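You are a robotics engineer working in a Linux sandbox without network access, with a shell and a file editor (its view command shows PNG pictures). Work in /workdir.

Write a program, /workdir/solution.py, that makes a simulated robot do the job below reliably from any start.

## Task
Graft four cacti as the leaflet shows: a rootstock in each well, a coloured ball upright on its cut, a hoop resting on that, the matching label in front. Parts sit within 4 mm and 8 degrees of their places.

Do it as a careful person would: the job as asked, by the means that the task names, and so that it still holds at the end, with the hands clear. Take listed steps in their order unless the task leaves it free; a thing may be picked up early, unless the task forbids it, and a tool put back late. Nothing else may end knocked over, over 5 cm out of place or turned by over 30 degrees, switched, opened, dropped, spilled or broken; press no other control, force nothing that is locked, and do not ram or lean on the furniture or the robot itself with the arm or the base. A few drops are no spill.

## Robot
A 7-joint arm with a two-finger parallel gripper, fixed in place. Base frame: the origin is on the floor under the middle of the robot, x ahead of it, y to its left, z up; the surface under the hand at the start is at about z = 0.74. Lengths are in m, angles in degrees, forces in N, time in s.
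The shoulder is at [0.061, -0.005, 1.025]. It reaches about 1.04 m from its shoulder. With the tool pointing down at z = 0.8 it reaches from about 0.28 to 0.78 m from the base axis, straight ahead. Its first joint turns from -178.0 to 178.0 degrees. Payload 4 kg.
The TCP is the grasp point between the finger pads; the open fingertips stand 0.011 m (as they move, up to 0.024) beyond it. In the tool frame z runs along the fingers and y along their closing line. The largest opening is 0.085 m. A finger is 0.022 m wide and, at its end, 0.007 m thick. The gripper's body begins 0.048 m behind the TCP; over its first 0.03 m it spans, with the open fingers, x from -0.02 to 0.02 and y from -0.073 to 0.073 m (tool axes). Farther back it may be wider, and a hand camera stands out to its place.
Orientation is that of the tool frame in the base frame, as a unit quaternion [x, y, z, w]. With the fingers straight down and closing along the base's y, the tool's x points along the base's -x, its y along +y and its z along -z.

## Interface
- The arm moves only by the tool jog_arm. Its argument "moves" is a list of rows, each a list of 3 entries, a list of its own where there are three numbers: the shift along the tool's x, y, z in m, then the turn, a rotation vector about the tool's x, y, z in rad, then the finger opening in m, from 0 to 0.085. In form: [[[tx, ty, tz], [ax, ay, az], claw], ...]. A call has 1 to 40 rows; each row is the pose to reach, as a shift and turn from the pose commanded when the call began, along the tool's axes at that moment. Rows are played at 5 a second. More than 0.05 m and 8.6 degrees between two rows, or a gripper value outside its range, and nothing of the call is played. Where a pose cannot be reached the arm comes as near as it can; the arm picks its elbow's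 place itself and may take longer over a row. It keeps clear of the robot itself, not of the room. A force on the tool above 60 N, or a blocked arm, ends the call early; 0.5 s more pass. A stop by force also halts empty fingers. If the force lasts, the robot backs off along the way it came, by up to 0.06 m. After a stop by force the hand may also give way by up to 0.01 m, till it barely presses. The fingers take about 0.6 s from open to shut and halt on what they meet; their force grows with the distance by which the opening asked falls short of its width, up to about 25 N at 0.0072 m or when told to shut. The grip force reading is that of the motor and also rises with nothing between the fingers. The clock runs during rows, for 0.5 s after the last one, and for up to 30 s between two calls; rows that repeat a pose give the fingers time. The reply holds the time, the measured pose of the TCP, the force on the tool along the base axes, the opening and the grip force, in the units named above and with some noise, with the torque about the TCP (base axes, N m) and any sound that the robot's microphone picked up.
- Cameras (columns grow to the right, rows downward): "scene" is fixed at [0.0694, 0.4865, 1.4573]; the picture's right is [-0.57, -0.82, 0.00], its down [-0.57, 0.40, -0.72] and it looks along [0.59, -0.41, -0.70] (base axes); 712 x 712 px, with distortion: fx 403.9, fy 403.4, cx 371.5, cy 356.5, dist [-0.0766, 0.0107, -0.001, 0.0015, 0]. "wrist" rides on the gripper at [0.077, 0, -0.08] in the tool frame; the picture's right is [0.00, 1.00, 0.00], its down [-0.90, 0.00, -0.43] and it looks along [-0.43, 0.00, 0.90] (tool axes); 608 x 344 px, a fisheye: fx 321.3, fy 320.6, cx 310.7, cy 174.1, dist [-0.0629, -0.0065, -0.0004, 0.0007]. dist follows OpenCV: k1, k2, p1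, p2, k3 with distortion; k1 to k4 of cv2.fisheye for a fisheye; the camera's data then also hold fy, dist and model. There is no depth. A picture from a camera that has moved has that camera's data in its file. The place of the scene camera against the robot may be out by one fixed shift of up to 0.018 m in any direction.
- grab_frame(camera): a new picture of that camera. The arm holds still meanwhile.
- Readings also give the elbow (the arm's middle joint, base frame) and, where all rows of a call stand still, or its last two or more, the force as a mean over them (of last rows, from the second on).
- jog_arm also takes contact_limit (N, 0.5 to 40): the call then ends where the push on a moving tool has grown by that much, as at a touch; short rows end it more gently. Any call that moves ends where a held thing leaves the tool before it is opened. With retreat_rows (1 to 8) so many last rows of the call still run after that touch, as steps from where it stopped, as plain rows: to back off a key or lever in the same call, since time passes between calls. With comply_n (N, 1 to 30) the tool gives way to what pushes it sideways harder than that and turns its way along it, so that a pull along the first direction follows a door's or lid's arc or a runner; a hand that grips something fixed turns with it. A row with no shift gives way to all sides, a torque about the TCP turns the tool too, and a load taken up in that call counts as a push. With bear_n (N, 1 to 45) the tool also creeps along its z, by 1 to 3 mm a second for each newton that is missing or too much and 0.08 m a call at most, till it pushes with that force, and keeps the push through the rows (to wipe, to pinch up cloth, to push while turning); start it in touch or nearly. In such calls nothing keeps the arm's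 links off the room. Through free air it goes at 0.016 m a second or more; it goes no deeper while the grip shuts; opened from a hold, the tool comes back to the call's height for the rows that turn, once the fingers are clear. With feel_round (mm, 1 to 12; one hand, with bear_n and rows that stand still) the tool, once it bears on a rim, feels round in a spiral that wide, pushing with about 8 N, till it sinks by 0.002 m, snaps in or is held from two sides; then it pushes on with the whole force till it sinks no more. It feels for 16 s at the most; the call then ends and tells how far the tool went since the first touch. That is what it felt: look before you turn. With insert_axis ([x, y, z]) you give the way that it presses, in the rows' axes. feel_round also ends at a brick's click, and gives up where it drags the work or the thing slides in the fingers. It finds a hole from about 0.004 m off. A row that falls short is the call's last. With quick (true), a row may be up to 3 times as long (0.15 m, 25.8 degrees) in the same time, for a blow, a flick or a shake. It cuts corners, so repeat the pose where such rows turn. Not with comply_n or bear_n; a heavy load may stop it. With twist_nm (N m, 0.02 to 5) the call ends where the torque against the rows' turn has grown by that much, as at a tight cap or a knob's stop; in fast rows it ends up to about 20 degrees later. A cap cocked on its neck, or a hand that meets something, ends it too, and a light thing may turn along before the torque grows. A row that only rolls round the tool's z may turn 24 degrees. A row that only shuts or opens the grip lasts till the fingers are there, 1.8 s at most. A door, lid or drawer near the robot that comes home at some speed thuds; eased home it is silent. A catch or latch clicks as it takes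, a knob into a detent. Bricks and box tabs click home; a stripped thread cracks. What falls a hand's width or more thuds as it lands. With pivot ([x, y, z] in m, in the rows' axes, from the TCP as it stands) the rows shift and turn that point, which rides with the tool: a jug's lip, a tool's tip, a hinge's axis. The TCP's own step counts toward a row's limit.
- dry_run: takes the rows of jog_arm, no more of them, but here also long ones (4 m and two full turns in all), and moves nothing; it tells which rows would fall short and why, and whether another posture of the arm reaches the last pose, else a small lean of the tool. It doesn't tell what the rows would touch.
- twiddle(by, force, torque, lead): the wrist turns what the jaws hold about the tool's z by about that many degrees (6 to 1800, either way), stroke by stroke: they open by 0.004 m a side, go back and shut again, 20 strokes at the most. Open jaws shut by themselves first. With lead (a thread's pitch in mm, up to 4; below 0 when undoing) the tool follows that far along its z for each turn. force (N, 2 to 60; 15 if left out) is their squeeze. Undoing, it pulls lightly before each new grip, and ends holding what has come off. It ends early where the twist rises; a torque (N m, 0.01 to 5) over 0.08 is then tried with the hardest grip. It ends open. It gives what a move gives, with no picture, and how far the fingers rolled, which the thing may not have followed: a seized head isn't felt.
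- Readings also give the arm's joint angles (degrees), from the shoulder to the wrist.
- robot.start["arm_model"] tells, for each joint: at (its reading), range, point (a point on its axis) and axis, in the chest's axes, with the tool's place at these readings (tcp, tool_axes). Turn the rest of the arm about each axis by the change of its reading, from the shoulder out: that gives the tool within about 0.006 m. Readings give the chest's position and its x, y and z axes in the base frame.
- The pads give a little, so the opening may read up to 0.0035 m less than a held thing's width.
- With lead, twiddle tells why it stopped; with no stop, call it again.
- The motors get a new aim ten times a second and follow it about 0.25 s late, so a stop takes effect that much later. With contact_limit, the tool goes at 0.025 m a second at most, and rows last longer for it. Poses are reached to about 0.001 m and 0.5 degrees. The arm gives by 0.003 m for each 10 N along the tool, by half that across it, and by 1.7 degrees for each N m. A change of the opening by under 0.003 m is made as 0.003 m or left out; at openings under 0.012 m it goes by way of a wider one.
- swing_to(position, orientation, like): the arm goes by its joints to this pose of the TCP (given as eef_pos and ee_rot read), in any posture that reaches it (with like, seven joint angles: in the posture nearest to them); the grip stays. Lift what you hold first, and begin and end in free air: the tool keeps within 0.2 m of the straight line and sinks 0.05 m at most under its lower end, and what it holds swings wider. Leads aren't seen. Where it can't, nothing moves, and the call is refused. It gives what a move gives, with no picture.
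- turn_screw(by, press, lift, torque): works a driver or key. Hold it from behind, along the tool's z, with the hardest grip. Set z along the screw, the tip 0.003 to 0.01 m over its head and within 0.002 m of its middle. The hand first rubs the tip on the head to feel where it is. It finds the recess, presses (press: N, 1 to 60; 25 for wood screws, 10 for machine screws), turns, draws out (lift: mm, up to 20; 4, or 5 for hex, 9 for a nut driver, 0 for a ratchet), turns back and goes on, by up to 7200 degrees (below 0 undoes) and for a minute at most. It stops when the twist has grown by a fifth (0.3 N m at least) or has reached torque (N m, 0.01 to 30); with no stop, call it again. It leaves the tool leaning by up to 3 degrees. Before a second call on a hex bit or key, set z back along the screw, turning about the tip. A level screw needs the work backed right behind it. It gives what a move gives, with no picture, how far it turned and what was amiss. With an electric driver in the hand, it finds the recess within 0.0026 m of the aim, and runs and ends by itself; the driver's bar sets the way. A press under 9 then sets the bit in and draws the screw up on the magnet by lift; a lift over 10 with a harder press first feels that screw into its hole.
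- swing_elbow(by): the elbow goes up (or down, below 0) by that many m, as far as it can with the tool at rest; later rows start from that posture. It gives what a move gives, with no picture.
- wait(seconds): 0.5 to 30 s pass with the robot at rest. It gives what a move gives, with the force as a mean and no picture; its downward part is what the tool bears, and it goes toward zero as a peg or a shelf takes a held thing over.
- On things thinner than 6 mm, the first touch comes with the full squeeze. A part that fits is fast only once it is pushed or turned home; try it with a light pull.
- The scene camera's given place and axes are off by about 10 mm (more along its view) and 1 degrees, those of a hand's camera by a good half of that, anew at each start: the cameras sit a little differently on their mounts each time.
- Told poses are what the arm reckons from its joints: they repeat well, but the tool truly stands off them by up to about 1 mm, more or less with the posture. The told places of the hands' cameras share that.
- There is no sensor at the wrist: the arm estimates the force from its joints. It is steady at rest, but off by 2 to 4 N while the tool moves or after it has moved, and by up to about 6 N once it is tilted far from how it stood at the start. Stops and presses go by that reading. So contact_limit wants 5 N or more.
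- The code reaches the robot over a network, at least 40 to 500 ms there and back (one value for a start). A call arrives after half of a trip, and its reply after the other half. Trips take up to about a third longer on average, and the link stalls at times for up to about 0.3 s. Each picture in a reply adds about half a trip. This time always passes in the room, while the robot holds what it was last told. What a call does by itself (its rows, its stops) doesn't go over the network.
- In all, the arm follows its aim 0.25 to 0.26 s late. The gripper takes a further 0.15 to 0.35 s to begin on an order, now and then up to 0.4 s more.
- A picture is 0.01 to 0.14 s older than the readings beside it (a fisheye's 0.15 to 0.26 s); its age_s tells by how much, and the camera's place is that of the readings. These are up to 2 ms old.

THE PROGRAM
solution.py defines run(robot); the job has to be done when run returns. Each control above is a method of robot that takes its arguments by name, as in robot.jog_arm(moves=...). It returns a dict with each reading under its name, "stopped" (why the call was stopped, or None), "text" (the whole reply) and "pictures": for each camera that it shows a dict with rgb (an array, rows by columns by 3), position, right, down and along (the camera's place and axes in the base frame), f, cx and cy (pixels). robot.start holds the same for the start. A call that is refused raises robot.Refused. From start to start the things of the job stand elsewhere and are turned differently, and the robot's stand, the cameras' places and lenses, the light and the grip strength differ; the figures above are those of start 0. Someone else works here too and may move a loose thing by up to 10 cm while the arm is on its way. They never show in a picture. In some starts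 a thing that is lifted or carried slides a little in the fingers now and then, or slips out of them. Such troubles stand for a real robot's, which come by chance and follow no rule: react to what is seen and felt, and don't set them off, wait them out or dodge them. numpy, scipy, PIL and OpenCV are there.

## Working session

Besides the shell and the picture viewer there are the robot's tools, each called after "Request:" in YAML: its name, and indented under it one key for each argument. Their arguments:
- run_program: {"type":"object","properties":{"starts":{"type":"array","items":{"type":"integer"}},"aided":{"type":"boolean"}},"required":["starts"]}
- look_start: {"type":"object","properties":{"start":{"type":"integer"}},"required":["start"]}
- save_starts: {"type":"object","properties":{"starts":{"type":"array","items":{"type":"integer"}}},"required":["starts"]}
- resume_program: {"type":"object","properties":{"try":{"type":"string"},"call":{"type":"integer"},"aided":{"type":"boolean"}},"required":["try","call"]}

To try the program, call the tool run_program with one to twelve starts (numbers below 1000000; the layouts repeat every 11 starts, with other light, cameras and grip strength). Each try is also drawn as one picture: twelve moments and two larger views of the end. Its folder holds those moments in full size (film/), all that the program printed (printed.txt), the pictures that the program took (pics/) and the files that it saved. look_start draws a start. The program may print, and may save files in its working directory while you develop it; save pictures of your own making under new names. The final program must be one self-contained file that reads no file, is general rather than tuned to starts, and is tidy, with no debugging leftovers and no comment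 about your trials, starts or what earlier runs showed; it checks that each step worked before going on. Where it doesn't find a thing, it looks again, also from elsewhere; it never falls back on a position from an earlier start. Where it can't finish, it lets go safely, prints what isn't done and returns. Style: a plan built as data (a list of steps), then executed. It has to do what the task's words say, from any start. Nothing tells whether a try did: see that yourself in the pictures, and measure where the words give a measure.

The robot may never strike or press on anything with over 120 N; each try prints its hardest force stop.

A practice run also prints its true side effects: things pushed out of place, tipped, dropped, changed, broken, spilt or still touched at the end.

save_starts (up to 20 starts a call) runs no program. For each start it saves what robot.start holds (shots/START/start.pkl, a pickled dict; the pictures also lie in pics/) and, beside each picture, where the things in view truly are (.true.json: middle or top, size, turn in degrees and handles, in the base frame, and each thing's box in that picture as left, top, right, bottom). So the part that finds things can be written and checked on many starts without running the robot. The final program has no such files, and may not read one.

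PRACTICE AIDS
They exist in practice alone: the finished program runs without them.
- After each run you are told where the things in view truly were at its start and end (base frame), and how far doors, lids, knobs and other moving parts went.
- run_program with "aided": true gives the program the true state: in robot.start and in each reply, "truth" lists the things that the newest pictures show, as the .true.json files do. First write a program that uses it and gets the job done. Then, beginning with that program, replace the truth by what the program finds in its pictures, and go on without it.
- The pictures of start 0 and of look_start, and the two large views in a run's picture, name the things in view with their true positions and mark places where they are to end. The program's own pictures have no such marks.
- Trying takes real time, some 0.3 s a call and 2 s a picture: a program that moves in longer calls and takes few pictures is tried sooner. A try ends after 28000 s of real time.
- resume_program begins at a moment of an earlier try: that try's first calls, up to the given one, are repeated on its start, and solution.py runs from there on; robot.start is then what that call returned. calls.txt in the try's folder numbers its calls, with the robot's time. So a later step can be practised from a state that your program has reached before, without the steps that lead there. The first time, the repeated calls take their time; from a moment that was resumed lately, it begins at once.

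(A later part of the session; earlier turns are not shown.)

```bash
cd /workdir && cat src/40_sight.py src/50_arm.py
```

```text
# ---------------------------------------------------------------- seeing the parts

@dataclass(frozen=True)
class Paint:
    """A colour: its hue, how far that may stray, and its usual and its least saturation."""
    hue: float
    spread: float
    usual: float
    palest: float

    @property
    def tint(self):
        return self.usual * np.exp(1j * np.radians(self.hue))


GROUND = Paint(29, 0, 0.35, 0)
GREEN = Paint(99, 44, 0.4, 0.14)
CLAY = Paint(10, 14, 0.55, 0.3)
BLUE = Paint(211, 25, 0.45, 0.25)
COLOURS = {"red": Paint(2, 10, 0.6, 0.42), "yellow": Paint(46, 10, 0.6, 0.45),
           "pink": Paint(-25, 17, 0.42, 0.24), "orange": Paint(20, 8, 0.6, 0.46)}
ALL_TURNS = Rotation.from_quat(np.random.default_rng(1).normal(size=(6000, 4)))


def patches(view, mask, level, size, block):
    """Places on a level where the mask has a patch of about that size, the fullest first."""
    cell = 0.002
    under = block.local(view.place)
    xs, ys = (middle + np.arange(-0.34, 0.34, cell) for middle in under[:2])
    painted, seen = view.level_map(mask, xs, ys, level, block)
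    kernel = tuple(int(length / cell) | 1 for length in size)
    filled = blurred(cv2.blur(painted * seen, kernel), 3.0)
    peaks = (filled > 0.3) & (filled == cv2.dilate(filled, np.ones((21, 21))))
    rows, columns = np.nonzero(peaks)
    places = []
    for best in np.argsort(-filled[peaks]):
        place = block.world([xs[columns[best]], ys[rows[best]], level])
        if all(apart(place, other) > 0.02 for other in places):
            places.append(place)
    return places[:12]


def silhouette(view, frame, solid, count=60):
    """Points of a convex solid along its outline, and the outward directions in the picture."""
    seen = (frame.world(solid) - view.place) @ view.axes
    flat = seen[:, :2] / np.maximum(seen[:, 2:], 1e-3)
    ring = cv2.convexHull(np.float32(flat), returnPoints=False)[:, 0]
    ring = np.append(ring, ring[0])
    way = np.append(0, np.cumsum(np.linalg.norm(np.diff(flat[ring], axis=0), axis=1)))
    points, onward = (np.stack([np.interp((np.arange(count) + ahead) / count * way[-1], way, along)
                                for along in solid[ring].T], -1) for ahead in (0.5, 0.55))
    pixels = view.project(frame.world(points))
    normals = unit(view.project(frame.world(onward)) - pixels)[:, ::-1] * [1, -1]
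    return points, normals * np.sign(np.sum(normals * (pixels - pixels.mean(0))))


def edge_offsets(view, paint, pixels, normals, reach):
    """How far along each normal the paint ends, and whether it was seen to end there."""
    away = paint.tint - GROUND.tint
    strength = np.float32(np.clip(((view.tint - GROUND.tint) / away).real, -0.5, 1))
    offsets = np.arange(-2 * round(reach) - 6, 2 * round(reach) + 7) / 2
    lines = pixels[:, None] + offsets[:, None] * normals[:, None]
    fall = -np.gradient(cv2.GaussianBlur(sample(strength, lines), (13, 1), 1.6), axis=1)
    inside = sample(cv2.dilate(view.painted(paint), np.ones((3, 3))), lines - 2 * normals[:, None])
    score = fall * inside * view.sees(lines) * np.exp(-0.5 * (offsets / (reach + 1)) ** 2)
    rows, best = np.arange(len(pixels)), 3 + score[:, 3:-3].argmax(1)
    fine = peak_offset(*(fall[rows, best + k] for k in (-1, 0, 1)))
    return offsets[best] + fine / 2, score[rows, best] > 0.03


def fit_outline(views, part, start, freedom, others=()):
    """Move a part till its outline, where no others hide it, lies on the edges of its paint.

    `freedom` tells how far it may be off along and about each of its own axes.
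    Returns its frame, and how much of its visible outline lies on an edge: as a share and in points.
    """
    free = np.append(np.diag(freedom)[np.nonzero(freedom)], [np.zeros(6)], 0)
    steps = np.zeros(len(free))  # the last one lets all edges lie a little further in or out
    for search in np.minimum([0.010, 0.007, 0.004, 0.002, 0.002], max(freedom[:3])):
        frame, targets, exposed = start.nudged(steps @ free), [], 0
        for view, solid in product(views, part.shape.coloured):
            points, normals = silhouette(view, frame, solid)
            pixels = view.project(frame.world(points))
            scale = view.focal[0] / np.linalg.norm(frame.place - view.place)
            offsets, found = edge_offsets(view, part.paint, pixels, normals, search * scale)
            beside = frame.world(points) + 0.0005 * normals @ view.axes[:, :2].T
            visible = view.sees(pixels) & ~view.hidden(beside, [Thing(part, frame), *others])
            found, exposed = found & visible, exposed + visible.sum()
            edges = pixels + offsets[:, None] * normals
            targets.append((view, points[found], normals[found], edges[found], 0.5 + 0.0003 * scale))

        def misses(v):
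            moved = start.nudged(v @ free)
            return np.concatenate([
                (np.sum((view.project(moved.world(points)) - edges) * normals, 1) + 0.15 * v[-1]) / blur
                for view, points, normals, edges, blur in targets])

        def damped(v):
            miss, knee = misses(v), search / 0.002
            return np.append(v, knee * np.sign(miss) * np.sqrt(np.log1p((miss / knee) ** 2)))

        steps = least_squares(damped, steps, max_nfev=20, ftol=1e-4).x
    matched = np.sum(abs(misses(steps)) < 1.5)
    return start.nudged(steps @ free), matched / max(exposed, 30), matched


def best_frame(scores, places, turns, play, sway):
    """The frame that scores best within about `play` and `sway` of the given places and turns."""
    dice, count = np.random.default_rng(0), len(ALL_TURNS)
    for kept, spread in ((200, 1.0), (100, 0.7), (50, 0.5), (20, 0.3), (10, 0.2)):
        best = np.resize(np.argsort(scores(places, turns))[-kept:], count)
        shifts, sways = dice.normal(0, spread, (2, count, 3))
        places = places[best] + play * shifts
        turns = turns[best] * Rotation.from_rotvec(sway * sways, degrees=True)
    best = scores(places, turns).argmax()
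    return Frame(places[best], turns[best].as_matrix())


def rough_frame(views, probes, around, others):
    """The frame near `around` that puts most of the probes, (paint, points) each, on their paint."""
    cell, sides = 0.003, np.array([64, 64, 60])
    corner = at_height(around - cell * sides / 2, TABLE + 0.001)
    grid = corner + cell * np.moveaxis(np.indices(sides), 0, -1)
    volumes = [np.zeros(sides) for _ in probes]
    for view in views:
        trust = 0.25 + 0.75 * view.hits(view.clear_of(others), grid)
        for volume, (paint, _) in zip(volumes, probes):
            volume += trust * view.hits(view.painted(paint), grid) / len(views)
    volumes = [volume ** 3 for volume in volumes]

    def scores(places, turns):
        return sum(ndimage.map_coordinates(
            volume, ((places - corner)[..., None] + turns.as_matrix() @ points.T).swapaxes(0, 1) / cell,
            order=1, mode="grid-constant").mean(1) for volume, (_, points) in zip(volumes, probes))

    thickest = np.argsort(ndimage.gaussian_filter(volumes[0], 1.5), axis=None)[-200:]
    anchors = np.resize(grid.reshape(-1, 3)[thickest], (len(ALL_TURNS), 3))
    return best_frame(scores, anchors - ALL_TURNS.apply(probes[0][1].mean(0)), ALL_TURNS, 0.005, 12)


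def align_legs(views, hoops, legs, span, bands=((-1,), (1,))):
    """Of several frames of a hoop, the one in which a span of the legs lies on the sharpest edges.

    Edges are sought in each of the bands, which are given in radii across a leg.
    """
    points = np.array([[x, 0, -z] for x in legs for z in np.linspace(*span, 50)])
    lines = np.array([hoop.world(points) for hoop in hoops])
    scores = np.where(lines[..., 2].min(1) > TABLE, 0.0, -np.inf)
    for view in views:
        light = blurred(np.log(view.rgb + 20), 0.7)
        aside = LEG_RADIUS * unit(np.cross(lines - view.place, lines[:, 1:2] - lines[:, :1]))
        middle = view.project(lines)
        radius = view.project(lines + aside) - middle
        clear = (view.sees(middle) & ~view.hidden(lines[:, ::5], ()).repeat(5, 1)
                 & ~view.hits(cv2.dilate(view.painted(BLUE), np.ones((5, 5))), lines))

        def edge(across):
            before, after = (sample(light, middle + across * radius + side * unit(radius))
                             for side in (-0.7, 0.7))
            return np.linalg.norm(cv2.blur(after - before, (5, 1)), axis=-1) * clear

        for band in bands:
            strength = np.sqrt(np.mean([edge(across) for across in band], 0))
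            scores += np.log(strength.reshape(len(hoops), len(legs), -1).mean(-1) + 0.01).sum(1)
    return hoops[scores.argmax()]


def align_ball(views, middle, crests, spines):
    """The frame at a ball's middle that puts its ribs on light stripes and its spines on pale dots."""
    stripes, dots = [], []
    for view in views:
        mm = 0.001 * view.focal[0] / np.linalg.norm(view.place - middle)
        light = np.log(view.rgb.mean(-1) + 10)
        stripes.append(np.clip(blurred(light, 0.6 * mm) - blurred(light, 2 * mm), -0.1, 0.1))
        pale = blurred((view.rgb.min(-1) + 10) / (view.rgb.max(-1) + 10), max(0.55 * mm, 0.7))
        xx, yy, xy = (cv2.Sobel(pale, -1, *order) for order in ((2, 0), (0, 2), (1, 1)))
        dots.append(cv2.dilate(-xx - yy - np.hypot(xx - yy, 2 * xy), np.ones((3, 3))).clip(0) - 0.045)

    def total(images, points, places, turns):
        offsets = points @ turns.as_matrix().swapaxes(1, 2)
        return sum(np.sum(sample(image, view.project(places[:, None] + offsets))
                          * np.clip(2.5 * unit(offsets) @ unit(view.place - middle) - 0.75, 0, 1), 1)
                   for view, image in zip(views, images))

    grooves = crests @ turn("z", 22.5) * [0.84, 0.84, 1]
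    ribs = best_frame(lambda *frames: total(stripes, crests, *frames) - total(stripes, grooves, *frames),
                      np.tile(middle, (len(ALL_TURNS), 1)), ALL_TURNS, 0.0002, 12)
    return best_frame(partial(total, dots, spines), np.tile(ribs.place, (2, 1)),
                      Rotation.from_matrix([ribs.axes, ribs.axes @ turn("x", 180)]), 0.0005, 2.5)


# ---------------------------------------------------------------- the arm

FINGER_HALF = 0.011
WIDE_OPEN = 0.085
CAMERA = np.array([0.077, 0.0, -0.08])


def fingertip(opening):
    """How far the fingers reach beyond the TCP."""
    return np.interp(opening, [0.013, 0.03, 0.05, 0.07, 0.085],
                     [0.0244, 0.0237, 0.0213, 0.0163, 0.0111])


def pad_point(width, tilt, depth):
    """The tool point amid the pads that lies `depth` above their lowest corner."""
    sin, cos = abs(np.sin(np.radians(tilt))) + 1e-9, np.cos(np.radians(tilt))
    inward = min(depth / sin / 2, FINGER_HALF)
    return np.array([np.sign(tilt) * (FINGER_HALF - inward), 0,
                     fingertip(width) - (depth - inward * sin) / cos])


@lru_cache(maxsize=None)
def hand_points(width, gap):
    """Tool points that fill the hand, and the room that its fingers need to open by `gap`."""
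    inner, outer, tip = width / 2 + 0.002, width / 2 + gap, fingertip(width)
    boxes = [(0.004, (-FINGER_HALF, FINGER_HALF), (inner, outer + 0.012), (tip - 0.036, tip)),
             (0.006, (-0.014, 0.014), (inner, outer + 0.030), (tip - 0.060, tip - 0.036)),
             (0.008, (-0.022, 0.022), (0.0, 0.075), (-0.080, -0.046)),
             (0.012, (-0.043, 0.043), (0.0, 0.045), (-0.200, -0.080)),
             (0.010, (-0.066, -0.043), (0.0, 0.024), (-0.126, -0.078)),
             (0.010, (0.060, 0.104), (0.0, 0.022), (-0.124, -0.074)),
             (0.012, (0.043, 0.092), (0.0, 0.049), (-0.184, -0.144))]
    points = np.concatenate([box(*(np.linspace(low, high, 2 + int((high - low) / spacing))
                                   for low, high in sides)) for spacing, *sides in boxes])
    return np.concatenate([points, points * [1, -1, 1]])


class Arm:
    """Moves the hand through poses, and keeps track of its pose and of what it holds."""

    def __init__(self, robot):
        self.robot = robot
        self.reading = robot.start
        self.opening = min(float(robot.start["opening"]), WIDE_OPEN)
        self.load, self.fell_short = None, False
        model = robot.start["arm_model"]
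        joints = np.array([*model["point"], model["tcp"]]) + robot.start["chest position"]
        self.shoulder = at_height(joints[0], joints[1][2])
        self.upper_arm, self.forearm, self.hand_length = np.linalg.norm(
            np.diff(joints[1::2], axis=0), axis=1)
        self.adopt_measured()

    @property
    def hand(self):
        """The tool frame as measured."""
        axes = Rotation.from_quat(self.reading["ee_rot"]).as_matrix()
        return Frame(np.array(self.reading["eef_pos"], float), axes)

    @property
    def is_cramped(self):
        """Has the arm got into a posture from which it can't follow the planned ways?"""
        _, lean, swivel, _, roll, bend, _ = self.reading["joint angles"]
        return self.fell_short or min(lean, bend) < 0 or max(abs(swivel), abs(roll)) > 100

    def adopt_measured(self):
        self.aim, pose = self.hand, Pose.of(self.hand)
        turns = round((self.reading["joint angles"][6] + 180 - self.twist(pose)) / 360)
        self.pose = replace(pose, heading=pose.heading + 360 * turns)

    def wrist(self, pose):
        """The wrist as seen from the shoulder, with x along the forearm while the elbow is up."""
        place = pose.place - self.hand_length * pose.axes[:, 2] - self.shoulder
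        stretch = np.linalg.norm(place)
        cosine = (stretch ** 2 + self.forearm ** 2 - self.upper_arm ** 2) / (2 * stretch * self.forearm)
        dip = np.arccos(np.clip(cosine, -1, 1)) - np.arcsin(place[2] / stretch)
        return Frame(place, turn("z", azimuth(place)) @ turn("y", np.degrees(dip)))

    def twist(self, pose):
        """The angle of the last joint, counted from half a turn before its middle."""
        wrist, (_, closing, along) = self.wrist(pose), pose.axes.T
        forearm, plain = wrist.axes[:, 0], pose.heading - azimuth(wrist.place)
        return plain + wrapped(azimuth([np.cross(forearm, along) @ closing, -forearm @ closing]) - plain)

    def reaches(self, pose):
        """Can the arm take the pose with the elbow ahead of the shoulder and the wrist bent down?"""
        wrist = self.wrist(pose)
        onward, _, upward = pose.axes[:, 2] @ wrist.axes
        elbow = wrist.world([-self.forearm, 0, 0])
        return (0.29 < np.linalg.norm(wrist.place) < self.upper_arm + self.forearm - 0.014
                and elbow @ unit(at_height(wrist.place, 0)) > 0.03 and upward < -0.15 and onward > -0.28)

    def wound(self, pose, near, beyond=0):
        """The same pose with the heading nearest `near` that the last joint can turn to.

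        By swinging out its elbow the arm gets a little `beyond` that joint's stops.
        """
        twist = self.twist(pose)
        twists = [t for t in (twist + 5) % 360 + np.array([-365, -5, 355])
                  if -5 - beyond <= t <= 355 + beyond]
        return replace(pose, heading=min((pose.heading + t - twist for t in twists),
                                         key=lambda heading: abs(heading - near)))

    def swing(self, pose):
        """Go to a pose in free air with the elbow up, from any posture."""
        twist = self.twist(self.wound(pose, 0))
        like = [azimuth(pose.place - self.shoulder), 30, 0, 80, 0, 70, np.clip(twist, 10, 350) - 180]
        with suppress(self.robot.Refused):
            self.reading = self.robot.swing_to(
                position=pose.place.tolist(), like=[float(angle) for angle in like],
                orientation=Rotation.from_matrix(pose.axes).as_quat().tolist())
        self.fell_short = False
        self.adopt_measured()
        self.move(pose, beyond=0)

    def path(self, here, goals, speed, beyond=25):
        """Frames five to the second along straight, eased legs through the goals, and the last pose."""
        frames = []
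        for goal in goals:
            goal = self.wound(goal, here.heading, beyond)
            shift, spin = goal.place - here.place, goal.heading - here.heading
            lean = goal.leaning - here.leaning
            steps = max(np.linalg.norm(shift) / (0.2 * speed), np.linalg.norm([*lean, spin]) / 7.5)
            paces = np.ones(int(np.ceil(steps + 1e-9)))
            if speed > 0.05 and len(paces) > 1:
                paces = np.concatenate([[0.35], paces, [0.35]])
            for s in np.cumsum(paces) / paces.sum():
                upright = Pose(here.place + s * shift, here.heading + s * spin)
                frames.append(Frame(upright.place, rotation(here.leaning + s * lean) @ upright.axes))
            here = goal
        return frames + frames[-1:], here

    def play(self, goals, speed, beyond=25, **options):
        """Go through the goals; returns why the arm stopped early, or None."""
        frames, last = self.path(self.pose, goals, speed, beyond)
        for first in range(0, len(frames), 40):
            batch = frames[first:first + 40]
            rows = [[row.place.tolist(), np.radians(row.turning).tolist(), self.opening]
                    for row in (frame.within(self.aim) for frame in batch)]
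            try:
                self.reading, self.aim = self.robot.jog_arm(moves=rows, **options), batch[-1]
            except self.robot.Refused as refusal:
                self.adopt_measured()
                raise Trouble(f"a move was refused ({refusal})") from refusal
            stopped, miss = self.reading["stopped"], self.hand.within(self.aim)
            if self.load and ("left the tool" in (stopped or "")
                              or self.reading["opening"] < self.opening + 0.001):
                self.load = None
                self.adopt_measured()
                raise Trouble("it slipped out of the fingers")
            if stopped:
                self.adopt_measured()
                return stopped
            if np.linalg.norm(miss.place) > 0.008 or np.linalg.norm(miss.turning) > 2.5:
                note('  miss', miss.place, miss.turning, last, self.twist(last), self.reading['joint angles'])  # DEV
                self.fell_short = True
                self.adopt_measured()
                raise OutOfReach("a pose is out of reach")
        self.pose = last
        return None

    def move(self, *goals, speed=0.2, beyond=25):
        """Move through free air, and keep the elbow from sinking to one side."""
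        stopped = self.play(goals, speed, beyond)
        if stopped:
            raise Trouble(f"the arm was held up ({stopped})")
        if speed > 0.05 and abs(self.reading["joint angles"][2]) > 38:
            with suppress(self.robot.Refused):
                self.reading = self.robot.swing_elbow(by=0.3)
        miss = self.hand.within(self.aim)
        self.aim = self.aim.nudged(0.5 * np.append(miss.place, miss.turning))

    def feel_to(self, goal, speed=0.025, force=6.0):
        """Move gently; tells whether the hand met something on its way."""
        stopped = self.play([goal], speed, contact_limit=force)
        held_back = np.linalg.norm(self.hand.place - goal.place) > 0.0025
        if held_back:
            self.adopt_measured()
        return bool(stopped or held_back)

    def set_fingers(self, opening):
        """Open or shut the fingers; returns the opening that they come to."""
        self.opening = float(np.clip(opening, 0, WIDE_OPEN))
        self.play([self.pose] * 4, 0.05)
        return self.reading["opening"]
```

```bash
cd /workdir && cat src/60_bench.py
```

```text
# ---------------------------------------------------------------- the bench

TRAVEL_HEIGHTS = (0.94, 0.92, 0.90)

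# Hand poses in the block's frame, as x, y, z, heading and tilt.
HOME = (-0.02, 0.0, 1.0, 20, 0)
CALIBRATION_LOOKS = [(0.0, 0.0, 0.87, 15, 5), (-0.02, 0.0, 0.88, 90, 0),
                     (-0.04, 0.0, 0.87, 180, 0), (-0.02, 0.02, 0.89, 270, 10),
                     (-0.02, 0.0, 0.93, 120, -15), (-0.02, -0.02, 0.93, 10, 20)]


class Bench:
    """The robot, and what it knows about its camera and the things on the table."""

    def __init__(self, robot):
        self.robot = robot
        self.arm = Arm(robot)
        self.mount, self.balance = np.zeros(6), np.ones(3)
        self.boards = {}
        self.seated = {}
        self.loose = []
        self.missed_grips = Counter()

    @property
    def block(self):
        return self.boards[BLOCK]

    @property
    def fixtures(self):
        return [Thing(board, frame) for board, frame in self.boards.items()]

    @property
    def parts(self):
        return [*self.seated.values(), *self.loose]

    def pose(self, x, y, z, heading, tilt, board=BLOCK):
        return Pose(self.boards[board].world([x, y, z]), self.boards[board].yaw + heading, tilt)

    def picture(self, camera="wrist"):
        return self.robot.grab_frame(camera=camera)["pictures"][camera]

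    def look(self):
        return View(self.picture(), self.mount, self.balance, self.fixtures)

    def looks(self, poses, beyond=25):
        """Views from each of the poses that the arm can reach."""
        for pose in filter(self.arm.reaches, poses):
            self.travel(pose, WIDE_OPEN, beyond)
            yield self.look()

    def block_sightings(self):
        """Pictures that may show the block, the handiest first."""
        yield self.picture("scene")
        yield self.picture()
        for bearing in (-15, -55, 25, -90, 60):
            self.arm.swing(Pose(turn("z", bearing) @ [0.5, 0, 1.05], bearing + 20, 10))
            yield self.picture()

    def find_block(self):
        """Find the block, and calibrate the hand camera on it."""
        for picture in self.block_sightings():
            self.boards[BLOCK] = spot_block(View(picture))
            if self.block and self.arm.reaches(self.pose(*HOME)):
                self.arm.swing(self.pose(*HOME))
                views = [self.look()]
                rough = spot_block(views[0])
                self.boards[BLOCK] = rough and refine_board(views[0], BLOCK, rough, 0.015, 6)
                if self.block:
                    break
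        else:
            raise Trouble("the block is not found")
        for station in CALIBRATION_LOOKS:
            if self.arm.reaches(self.pose(*station)):
                self.arm.move(self.pose(*station), beyond=0)
                views.append(self.look())
        self.mount, self.boards[BLOCK] = calibrate(views, self.block)
        self.balance = white_balance(views, self.block)

    def rooms(self, points):
        """How near the points come to the table and to each thing on it."""
        return np.array([min(points[:, 2].min() - TABLE, Shape.NEAR),
                         *(thing.distance(points) for thing in self.fixtures + self.parts)])

    def overhang(self, points, work):
        """How far the points reach behind the block and the work, where the leaflet may lean."""
        x, _, z = self.block.local(points).T
        foot = max(0.10, self.block.local(work)[0] + 0.03)
        return max(np.max(x - foot - 0.55 * (z - TABLE)), 0.0)

    def cost(self, pose, tool_points):
        """How cramped and awkward a pose is; infinite if the hand can't come down to it."""
        above = pose.raised_to(max(pose.place[2] + 0.06, TRAVEL_HEIGHTS[-1]))
        if not (self.arm.reaches(pose) and self.arm.reaches(above)):
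            return np.inf
        points = pose.frame.world(tool_points)
        rooms, twist = self.rooms(points), self.arm.twist(pose)
        if rooms.min() < -0.002 or any(self.rooms(points + z * UP).min() < -0.002 for z in (0.025, 0.05)):
            return np.inf
        return (np.sum(np.maximum(0.004 - rooms, 0) + 0.3 * (Shape.NEAR - rooms))
                + 0.2 * self.overhang(points, pose.place) + 2e-6 * pose.tilt ** 2 + 1e-5 * abs(twist % 360 - 90))

    def vantage(self, target, camera):
        """A pose that puts the camera at a place with the target in its view, or None."""
        def suits(pose):
            x, y, z = (target - camera) @ pose.axes
            return (5 < azimuth([z, -x]) < 33 and abs(azimuth([z, y])) < 32 and self.arm.reaches(pose)
                    and 10 < self.arm.twist(pose) % 360 < 340
                    and not self.overhang(pose.frame.world(hand_points(WIDE_OPEN, 0)), target))

        poses = (Pose.bringing(CAMERA, camera, self.block.yaw + heading, tilt)
                 for heading in (60, 30, 90, 0, 120, -30, 150, 180, -60, 210)
                 for tilt in (10, 0, 20, -10, 30, 40))
        return next(filter(suits, poses), None)

    def looks_round(self, target):
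        """Views of a place from above and from four sides, as far as the arm reaches."""
        outward = turn("z", azimuth(target))
        ring = np.array([[-0.12, -0.12, 0], [-0.12, 0.12, 0], [0, 0, 0], [0.09, 0.09, 0], [0.09, -0.09, 0]])
        for back in (0.0, -0.05, 0.05, -0.1, 0.1, 0.15, 0.2, 0.25):
            cameras = at_height(target, 1.02) + (ring - [back, 0, 0]) @ outward.T
            poses = [pose for camera in cameras if (pose := self.vantage(target, camera))]
            if len(poses) >= 4:
                return list(self.looks(poses, beyond=0))
        return []

    def looks_close(self, target):
        """Views of a place from four sides, from as near as there is room."""
        poses = []
        for heading in azimuth(target) + np.array([30, 120, 210, 300]):
            rising = [Pose(target + z * UP, heading) for z in (0.04, 0.06, 0.09, 0.13)]
            poses += [pose for pose in rising if self.cost(pose.shifted(-0.008 * UP),
                                                           hand_points(WIDE_OPEN, 0.008)) < np.inf][:1]
        return list(self.looks(poses, beyond=0))

    def above(self, pose):
        """The pose, raised till the hand is clear of all that stands on the table."""
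        raised = [pose.raised_to(max(z, pose.place[2])) for z in TRAVEL_HEIGHTS]
        return next(filter(self.arm.reaches, raised), raised[-1])

    def travel(self, goal, opening, beyond=0):
        """Take the empty hand up, across and down to a pose."""
        arm = self.arm
        if arm.pose.place[2] < self.above(arm.pose).place[2] - 0.002:
            with suppress(OutOfReach):
                arm.move(self.above(arm.pose))
        if arm.is_cramped:
            note('  !! cramped', arm.reading['joint angles'])  # DEV
            arm.swing(self.pose(*HOME))
        arm.opening = opening
        arm.move(self.above(goal), goal, beyond=beyond)

    def carry(self, goal, corners):
        """Take the held part round corners (x, y in the block's frame) to a pose, as low as is safe."""
        here, load = self.arm.pose, self.arm.load
        part = load.held.world(load.part.shape.points)

        def room(hand):
            sagging = hand.world(part) - load.part.slide * UP
            return self.rooms(np.concatenate([hand.world(load.hand), sagging])).min()

        enough = min(0.003, room(goal.frame) - 0.002)
        for lift in load.part.hover + np.arange(0, 0.2, 0.006):
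            first = here.shifted(lift * UP)
            last = goal.raised_to(max(goal.place[2], first.place[2]))
            way = [pose.raised_to(first.place[2]).shifted(
                       at_height(self.block.world([*corner, 0]) - pose.frame.world(load.held.place), 0))
                   for corner, pose in zip(corners, np.repeat([first, last], len(corners) // 2))]
            way += [pose.raised_to(last.place[2]) for pose in way[-1:]]
            if all(room(hand) > enough for hand in self.arm.path(first, [*way, last], 0.05)[0]):
                break
        note('  carry lift', lift, first, last)  # DEV
        self.arm.move(first, speed=0.05)
        self.arm.move(*way, last, goal, speed=0.12)
```

```bash
cd /workdir && cat src/70_parts.py
```

```text
# ---------------------------------------------------------------- the parts

LANE = -0.145  # parts travel along this line, over the bare table in front of the boards
SQUARE = 0.05  # fingers that close along a part's length by less than this can bring it upright
LEVELS = np.array([TABLE, RACK.top, BLOCK.top])
LEVEL_SHIFTS = (0.02, 0.02, 0, 0, 0, 0)
SEATED = (0.003, 0.003, 0.001, 0, 0, 0)
ANY_WAY = (0.01, 0.01, 0.01, 15, 15, 15)


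@dataclass(frozen=True)
class Grip:
    """The pose in which a part is taken, its frame within the hand, and where it is gripped."""
    part: object
    pose: Pose
    held: Frame
    point: np.ndarray
    width: float
    grazing: bool = False

    @property
    def opening(self):
        return min(self.width + 2 * self.part.gap, WIDE_OPEN)

    @property
    def hand(self):
        return hand_points(self.width, (self.opening - self.width) / 2)

    @property
    def is_square(self):
        return abs(self.held.axes[1, 2]) < SQUARE

    @property
    def doubt(self):
        """The cost of a grip that is shallow, at a poor point, or awkward to bring upright."""
        return (0.008 * self.grazing + self.part.doubt(self.point)
                + 2e-6 * self.is_square * self.upright_tilt ** 2)

    def setting(self, seat, heading, tilt):
        """The pose that puts the part's foot where it is when it stands at `seat`."""
        foot = -self.part.foot * UP
        return Pose.bringing(self.held.world(foot), seat.world(foot), heading, tilt)

    @property
    def upright_tilt(self):
        """The hand's tilt at which the part is upright."""
        x, _, z = self.held.axes[:, 2]
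        return azimuth([-z, -x])

    def standing(self, seat, spin):
        """The pose that stands the part at `seat`, turned by `spin`."""
        yaw = Pose(np.zeros(3), 0, self.upright_tilt).frame.carrying(self.held).yaw
        return self.setting(seat, seat.yaw + spin - yaw, self.upright_tilt)

    def laying(self, place, direction):
        """The pose that lays the part on the table at `place`, with its top towards `direction`."""
        side = np.sign(self.upright_tilt - self.pose.tilt)
        tilt = self.upright_tilt - side * self.part.lying_lean
        return self.resting(place, Pose(place, direction + 90 - 90 * side, tilt))

    def resting(self, place, pose):
        """The pose, shifted till the part rests on the table at `place`."""
        lying = pose.frame.carrying(self.held)
        lowest = lying.world(self.part.shape.points)[:, 2].min()
        return pose.shifted(place - at_height(lying.world(self.part.middle), lowest))


@dataclass(frozen=True)
class Part:
    """A kind of part, drawn with z up about the point where it is gripped.

    That point is `foot` above its lower end and, when seated, `height` above the board, into
    which the part then reaches by `depth`. It may sag by `slide` in the fingers, which open by
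    `gap` on either side of it and are shut by `squeeze` beyond its width.
    """
    colour: str = ""

    most_lean = 8

    def __str__(self):
        return f"{self.colour} {type(self).__name__.lower()}".strip()

    @property
    def paint(self):
        return COLOURS[self.colour]

    @property
    def probes(self):
        return [(self.paint, np.concatenate([filling(solid) for solid in self.shape.coloured]))]

    @property
    def middle(self):
        return (self.shape.low + self.shape.high) / 2

    @property
    def hover(self):
        return self.depth + self.slide + 0.004

    def seat(self, board, frame, index):
        return frame.nudged([0, board.row[index], board.top + self.height, 0, 0, 0])

    def shows(self, view, frame):
        """The share of the part's core that has its colour in the picture, or 0 if another prevails."""
        points = filling(self.shape.coloured[0]) if self.colour else self.probes[0][1]
        core = frame.world(0.7 * points + 0.3 * points.mean(0))
        own, *rivals = (view.hits(view.painted(paint), core).mean()
                        for paint in (self.probes[0][0], *(COLOURS.values() if self.colour else ())))
        return own * (own >= max(rivals, default=0))

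    def fit(self, views, guess, freedom, others=()):
        """The part's frame from its outline, or None if that is not seen near the guess."""
        frame, support, _ = fit_outline(views, self, guess, freedom, others)
        note('   fit', self, len(views), frame, support, 'moved', (frame.place - guess.place) * 1000, truly(self, frame))  # DEV
        return frame if support > self.least_support else None

    def sits(self, views, seat, slack, others=()):
        """The part's frame if the views show it at its seat, and else None."""
        if max(self.shows(view, seat) for view in views) < 0.2:
            return None
        frame = self.fit(views, seat, SEATED, others)
        return frame if frame and np.linalg.norm(frame.place - seat.place) < self.play + slack else None

    def spot(self, view, block, others):
        """The frames of such parts that the view shows standing on the table, the clearest first."""
        return []

    def make_out(self, views, around, others):
        """The frame of a part that is somewhere near `around` in any attitude, or None."""
        rough = rough_frame(views, self.probes, around, others)
        seats = [self.seat(board.kind, board.frame, index)
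                 for board in views[0].boards for index in range(len(ORDER))]
        guesses = [*(rough.nudged([0, 0, 0, 0, 0, spin]) for spin in (0, 60, 120)),
                   *(seat for seat in seats if apart(seat.place, rough.place) < 0.025)]
        fits = [fit_outline(views, self, guess, ANY_WAY, others) for guess in guesses]
        note('   fits', fits)  # DEV
        return self.fit(views, max(fits, key=lambda fit: fit[2])[0], ANY_WAY, others)

    def scrutinise(self, bench, views, frame):
        """The frame of a part that has been made out, after a closer look if that is needed."""
        return frame

    def confirm(self, view, thing):
        """The thing's frame if a closer view still shows it, and else None."""
        return thing.frame

    def can_stand(self, grip):
        """Can the part be stood up from this grip?"""
        return grip.is_square

    def doubt(self, point):
        """The cost of gripping the part at this point."""
        return 0.0

    def grip(self, frame, point, tool_point, width, heading, tilt, grazing=False):
        pose = Pose.bringing(tool_point, frame.world(point), heading, tilt)
        return Grip(self, pose, frame.within(pose.frame), np.array(point, float), width, grazing)

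    def fallen_grips(self, frame):
        """Grips across the part's length and, where its shape allows, in other directions."""
        headings = azimuth(frame.axes[:, 2]) + np.arange(0, 360, 30)
        return [grip for heading in headings
                for handle in self.handles(abs(turn("z", heading)[:, 1] @ frame.axes))
                for tilt in range(-55, 56, 5) for grip in self.holds(frame, *handle, heading, tilt)]

    def corners(self, start, end):
        """The way between two frames, all given in the block's frame."""
        return [(min(x, LANE), y) for x, y, _ in (start.place, end.place)]


class Plant(Part):
    """A round part that stands free on the table."""
    spins = range(0, 360, 15)

    def spot(self, view, block, others):
        paint, points = self.probes[0]
        z, found = TABLE + self.foot, []
        for place in patches(view, view.painted(paint) * view.clear_of(others),
                             z + points[:, 2].mean(), (0.02, 0.02), block):
            frame, support, _ = fit_outline([view], self, Frame.upright(*place[:2], 0, z), LEVEL_SHIFTS)
            if support > self.least_support + 0.15 and self.shows(view, frame) > 0.4:
                found.append((support, frame))
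        return [frame for _, frame in sorted(found, key=lambda pair: -pair[0])]

    def confirm(self, view, thing):
        frame = (thing.stands and self.fit([view], thing.frame, LEVEL_SHIFTS)) or thing.frame
        note('   shows', self.shows(view, frame))  # DEV
        return frame if self.shows(view, frame) > 0.45 and apart(frame.place, thing.frame.place) < 0.008 else None

    def standing_grips(self, frame):
        return [self.grip(frame, np.zeros(3), pad_point(self.width, tilt, self.slide), self.width,
                          heading, tilt)
                for heading, tilt in product(range(0, 360, 10), self.tilts)]

    def handles(self, closing):
        """The points and widths at which fingers that close along `closing` can take the part."""
        return [(np.zeros(3), self.width)]

    def holds(self, frame, point, width, heading, tilt):
        yield self.grip(frame, point, [0, 0, fingertip(width) - 0.6 * self.slide], width, heading, tilt)

    def put_in(self, bench, board, index):
        """Lower the held part on to its seat."""
        arm = bench.arm
        frame = refine_board(bench.look(), board, bench.boards[board], least=3) or bench.boards[board]
        note('  board', (frame.place - bench.boards[board].place) * 1000, truly(self, arm.hand.carrying(arm.load.held)))  # DEV
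        goal = arm.load.setting(self.seat(board, frame, index), arm.pose.heading, arm.pose.tilt)
        arm.move(goal.shifted(self.hover * UP), speed=0.04)
        met = (arm.feel_to(goal.shifted(self.slide * UP), 0.015)
               or arm.feel_to(goal.shifted(-0.007 * UP), 0.005, 5))
        note('  met', met, (arm.hand.place - goal.place) * 1000)  # DEV
        if not met or arm.hand.place[2] > goal.place[2] + self.slide:
            raise Trouble("it does not come to rest on its seat")


class Rootstock(Plant):
    CACTUS = lathe((0.0, 0.017), (0.045, 0.017), sides=12)
    shape = Shape((lathe((-0.045, 0.0198), (0.0, 0.0247)), lathe((-0.003, 0.0247), (0.0, 0.0247))),
                  (CACTUS,))
    paint, least_support = CLAY, 0.35
    probes = [(GREEN, filling(CACTUS * [0.6, 0.6, 0.7] + 0.005 * UP)),
              (CLAY, lathe(*((z, 0.023 + 0.1 * z) for z in (-0.04, -0.027, -0.014, -0.002)), sides=12))]
    foot, height, depth, play, lying_lean = 0.045, 0.019, 0.026, 0.004, 84
    width, slide, gap, squeeze = 0.050, 0.016, 0.008, 0.006
    tilts = (0, 10, 20, 26, 32, 40, -10, -20, -26, -32, -40)

    def handles(self, closing):
        return super().handles(closing) if closing[2] < SQUARE else []

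    def corners(self, start, end):
        return []


class Ball(Plant):
    CRESTS = lathe(*(0.015 * turn("z", angle)[:2, 0] for angle in range(30, 151, 20)), sides=8)
    SPINES = lathe((-0.0052, 0.0153), (0.0, 0.0163), (0.0052, 0.0153), (0.0102, 0.0122), sides=8)
    shape = Shape((lathe((-0.011, 0.0100), (-0.006, 0.0135), (-0.002, 0.0147), (0.002, 0.0151),
                         (0.006, 0.0145), (0.011, 0.0118), (0.015, 0.0065)),))
    least_support, most_lean = 0.55, 25
    foot, height, depth, play, lying_lean = 0.011, 0.075, 0.0, 0.003, 88
    width, slide, gap, squeeze = 0.030, 0.009, 0.007, 0.005
    tilts = (0, 10, 20, 30, -10, -20, -30)

    def scrutinise(self, bench, views, frame):
        """Only its spines tell which way up a ball is: the top has one more ring of them."""
        middle = frame.world(self.middle)
        aligned = align_ball(bench.looks_close(middle) or views, middle, self.CRESTS, self.SPINES)
        return aligned.nudged([*-self.middle, 0, 0, 0])


class Peg(Part):
    """A part that stands only in the holes of a board."""
    SEARCH = [(0, 0), *sorted(product(range(-3, 4), range(-2, 3)), key=np.linalg.norm)[:23]]
    spins = (0, 180)
    squeeze = 0.014

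    def holds(self, frame, point, width, heading, tilt):
        heights = frame.world(point)[2] - LEVELS
        for depth in set(np.minimum(0.8 * heights[heights > 0], 0.011)):
            yield self.grip(frame, point, pad_point(width, tilt, depth), width, heading, tilt,
                            grazing=depth < 0.003)

    def flattened(self, frame, face, height):
        """The frame, made level if the part lies on that face, that high above the table or a board."""
        normal = frame.axes @ face
        for level in LEVELS:
            if abs(frame.place[2] - level - height) < 0.003 and abs(normal[2]) > 0.99:
                levelling = rotation(np.degrees(np.cross(normal, UP)) * np.sign(normal[2]))
                return Frame(at_height(frame.place, level + height), levelling @ frame.axes)
        return frame

    def settle(self, bench, board):
        """With the held part's foot on the board, learn how far it has sagged in the fingers."""
        arm = bench.arm
        frame = arm.hand.carrying(arm.load.held)
        frame = replace(frame, place=at_height(frame.place, board.top + self.foot))
        note('  settle', (frame.within(arm.hand).place - arm.load.held.place) * 1000)  # DEV
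        arm.load = replace(arm.load, held=frame.within(arm.hand))

    def put_in(self, bench, board, index):
        """Feel the held part into its holes."""
        arm = bench.arm
        for attempt, steps in enumerate(self.SEARCH):
            view = bench.look()
            seen = self.remeasure(view, arm.hand.carrying(arm.load.held), arm.load)
            arm.load = replace(arm.load, held=seen.within(arm.hand))
            frame = refine_board(view, board, bench.boards[board]) or bench.boards[board]
            note('  board', (frame.place - bench.boards[board].place) * 1000, seen, truly(self, seen))  # DEV
            askew = wrapped(2 * (seen.yaw - frame.yaw)) / 2
            heading, tilt = arm.pose.heading - askew * (abs(askew) > 1), arm.load.upright_tilt
            seat = self.seat(board, frame, index).nudged([*0.003 * np.array(steps), 0, 0, 0, 0])
            goal = arm.load.setting(seat, heading, tilt)
            above = goal.shifted((self.depth + 0.005 if attempt else self.hover) * UP)
            arm.move(above.raised_to(max(above.place[2], arm.pose.place[2])), above, speed=0.04)
            if not arm.feel_to(goal.shifted((self.depth - 0.007) * UP), 0.006):
                break
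            note('  !! missed', (arm.hand.place - goal.place) * 1000, arm.reading['wrist_force'])  # DEV
            arm.move(above, speed=0.04)
            if attempt == 0:
                beside = above.shifted(frame.axes @ self.bare_wood(board))
                arm.move(beside, speed=0.04)
                if arm.feel_to(beside.shifted(-(self.slide + 0.012) * UP), 0.006):
                    self.settle(bench, board)
                arm.move(arm.pose.raised_to(above.place[2]), above, speed=0.04)
        else:
            raise Trouble("it does not find its holes")
        met = arm.feel_to(goal.shifted(0.004 * UP), 0.01)
        if not met and self.press:
            arm.feel_to(goal.shifted(-self.press * UP), 0.004, 5)
        note('  met', met, (arm.hand.place - goal.place) * 1000)  # DEV


class Hoop(Peg):
    shape = Shape((box((-0.0457, 0.0457), (-0.0069, 0.0069), (-0.007, 0.004)),),
                  (lathe((-0.013, 0.011), (-0.007, 0.011), sides=12),
                   *(lathe((-0.130, LEG_RADIUS), (0.0, LEG_RADIUS), sides=6) + [x, 0, 0]
                     for x in LEGS)))
    paint, least_support = BLUE, 0.45
    foot, height, depth, play, lying_lean = 0.130, 0.104, 0.026, 0.010, 90
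    width, slide, gap, press = 0.016, 0.022, 0.009, 0.004

    def rolled(self, frame, rolls, pitches=(0,)):
        return [frame.nudged([0, aside, 0, roll, pitch, 0])
                for roll, pitch, aside in product(rolls, pitches, (-0.0005, 0, 0.0005))]

    def make_out(self, views, around, others):
        """The bar is fitted by its outline, and the legs are then sought all round it."""
        frame = rough_frame(views, self.probes, around, others)
        for rolls in (np.arange(0, 360, 0.7), np.arange(0, 360, 0.7), np.arange(-5, 5, 0.2)):
            frame, support, _ = fit_outline(views, self, frame, (0.01, 0.01, 0.01, 0, 15, 15), others)
            frame = align_legs(views, self.rolled(frame, rolls), LEGS, (0.014, 0.095),
                               bands=[np.linspace(-1, 1, 5)])
            if abs(frame.axes[2, 0]) < 0.05 and min(abs(frame.place[2] - self.foot - LEVELS)) < 0.003:
                frame = Frame(frame.place, turn("z", frame.yaw))
            note('   fit', self, len(views), frame, support)  # DEV
        return self.flattened(frame, [0, 1, 0], 0.011) if support > self.least_support else None

    def confirm(self, view, thing):
        """The open fingers only just span a fallen hoop's legs, so these are measured once more."""
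        if thing.stands:
            return thing.frame
        hoops = [thing.frame.nudged([x, y, 0, 0, spin, 0], -0.06 * UP) for spin in range(-2, 3)
                 for x, y in product(np.linspace(-0.004, 0.004, 33), np.linspace(-0.003, 0.003, 7))]
        aside = thing.frame.local(align_legs([view], hoops, LEGS, (0.02, 0.10)).world(-0.06 * UP))[0]
        return thing.frame.nudged([aside, 0, 0, 0, 0, 0])

    def can_stand(self, grip):
        """Held by its legs, a hoop shifts in the fingers, so the camera has to see its bar."""
        by_legs = grip.point[2] < -0.01
        return grip.width == self.width or (by_legs and grip.is_square and grip.upright_tilt < 0)

    def doubt(self, point):
        x, _, z = point
        return 0.01 * (x != 0) + 0.02 * (z > -0.01)

    def remeasure(self, view, frame, grip):
        seen = self.fit([view], frame, (0.01, 0.01, 0, 0, 0, 5)) or frame
        if grip.width == self.width:
            hoops, legs = self.rolled(seen, np.linspace(-7, 7, 71)), [-LEG_X]
        else:
            _, y, z = seen.local(frame.world(grip.point))
            sway = np.linspace(-3, 3, 21)
            hoops, legs = self.rolled(seen, azimuth([-z, y]) + sway, sway), LEGS
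        return align_legs([view], hoops, legs, (0.014 - grip.point[2], 0.124))

    def bar_grip(self, frame, tilt):
        """The grip on the bar just in front of the pad."""
        lean = np.radians(tilt)
        ahead = 0.012 + 0.012 * np.tan(lean) + FINGER_HALF / np.cos(lean)
        return self.grip(frame, [-ahead, 0, 0], [0, 0, 0.007], self.width, frame.yaw, tilt)

    def standing_grips(self, frame):
        return [self.bar_grip(frame, tilt) for tilt in range(10, 45, 3)]

    def handles(self, closing):
        """Both legs, one leg, or the bar beside the pad."""
        x, y, z = closing
        if x > 0.998:
            yield from (([0, 0, down], 2 * (LEG_X + LEG_RADIUS)) for down in (-0.05, -0.065))
        if z < SQUARE:
            yield from (([leg, 0, down], 2 * LEG_RADIUS) for leg in LEGS for down in (-0.05, -0.065))
        if max(y, z) > 0.9:
            yield from (([side, 0, -0.0015], 0.014 if y > z else 0.012) for side in (-0.024, 0.024))

    def bare_wood(self, board):
        return [0, -0.04 if board is BLOCK else 0.01, 0]

    def settle(self, bench, board):
        """Let a hoop that is held by its bar level itself on its two feet, and grip it anew."""
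        arm = bench.arm
        super().settle(bench, board)
        if arm.load.width == self.width:
            frame, tilt, arm.load = arm.hand.carrying(arm.load.held), arm.load.pose.tilt, None
            arm.set_fingers(0.026)
            seen = self.fit([bench.look()], frame, LEVEL_SHIFTS) or frame
            frame = Frame.upright(*frame.world([frame.local(seen.place)[0], 0, -self.foot])[:2],
                                  frame.yaw, frame.place[2])
            grip = self.bar_grip(frame, tilt)
            arm.move(grip.pose, speed=0.01)
            close_on(bench, grip)

    def corners(self, start, end):
        """An upright hoop leaves and enters the row between the plants or beside the block."""
        if max(start.lean, end.lean) > self.most_lean:
            return super().corners(start, end)
        (x0, y0, _), (x1, y1, _) = start.place, end.place
        way, limit = np.sign(y1 - y0), BLOCK.half_length + 0.03
        out, back = np.clip([y0 + 0.04 * way, y1 - 0.04 * way], -limit, limit)
        return [(x0, out), (LANE, out), (LANE, back), (x1, back)] if (back - out) * way > 0.05 else []


class Label(Peg):
    shape = Shape((box((-0.001, 0.001), (-0.017, 0.017), (-0.012, 0.012)),
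                   box((-0.001, 0.001), (-0.006, 0.006), (-0.051, -0.012))))
    least_support = 0.4
    foot, height, depth, play, lying_lean = 0.052, 0.032, 0.020, 0.004, 90
    slide, gap, press = 0.020, 0.0055, 0.0

    def seat(self, board, frame, index):
        return super().seat(board, frame, index).nudged([board.slot_x, 0, 0, 0, 0, 0])

    def make_out(self, views, around, others):
        frame = super().make_out(views, around, others)
        return frame and self.flattened(frame, [1, 0, 0], 0.001)

    def remeasure(self, view, frame, grip):
        """The camera sees a held label edge on, which tells nothing."""
        return frame

    def standing_grips(self, frame):
        """By its faces, with the hand leaning so that it fits between two hoops."""
        return [self.grip(frame, [0, 0.012, -0.008], [0, 0, fingertip(0)], 0.002, frame.yaw - 90, 19)]

    def handles(self, closing):
        """The head or the stake by its faces or its edges, or the whole by its ends."""
        x, y, z = closing
        if z < SQUARE:
            yield from (([0, 0, down], 0.002 if x > 0.8 else y * width)
                        for down, width in ((0.0, 0.034), (-0.035, 0.012)))
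        if z > 0.97:
            yield [0, 0, -0.02], 0.063 * z

    def bare_wood(self, board):
        return [-0.008, 0, 0]
```

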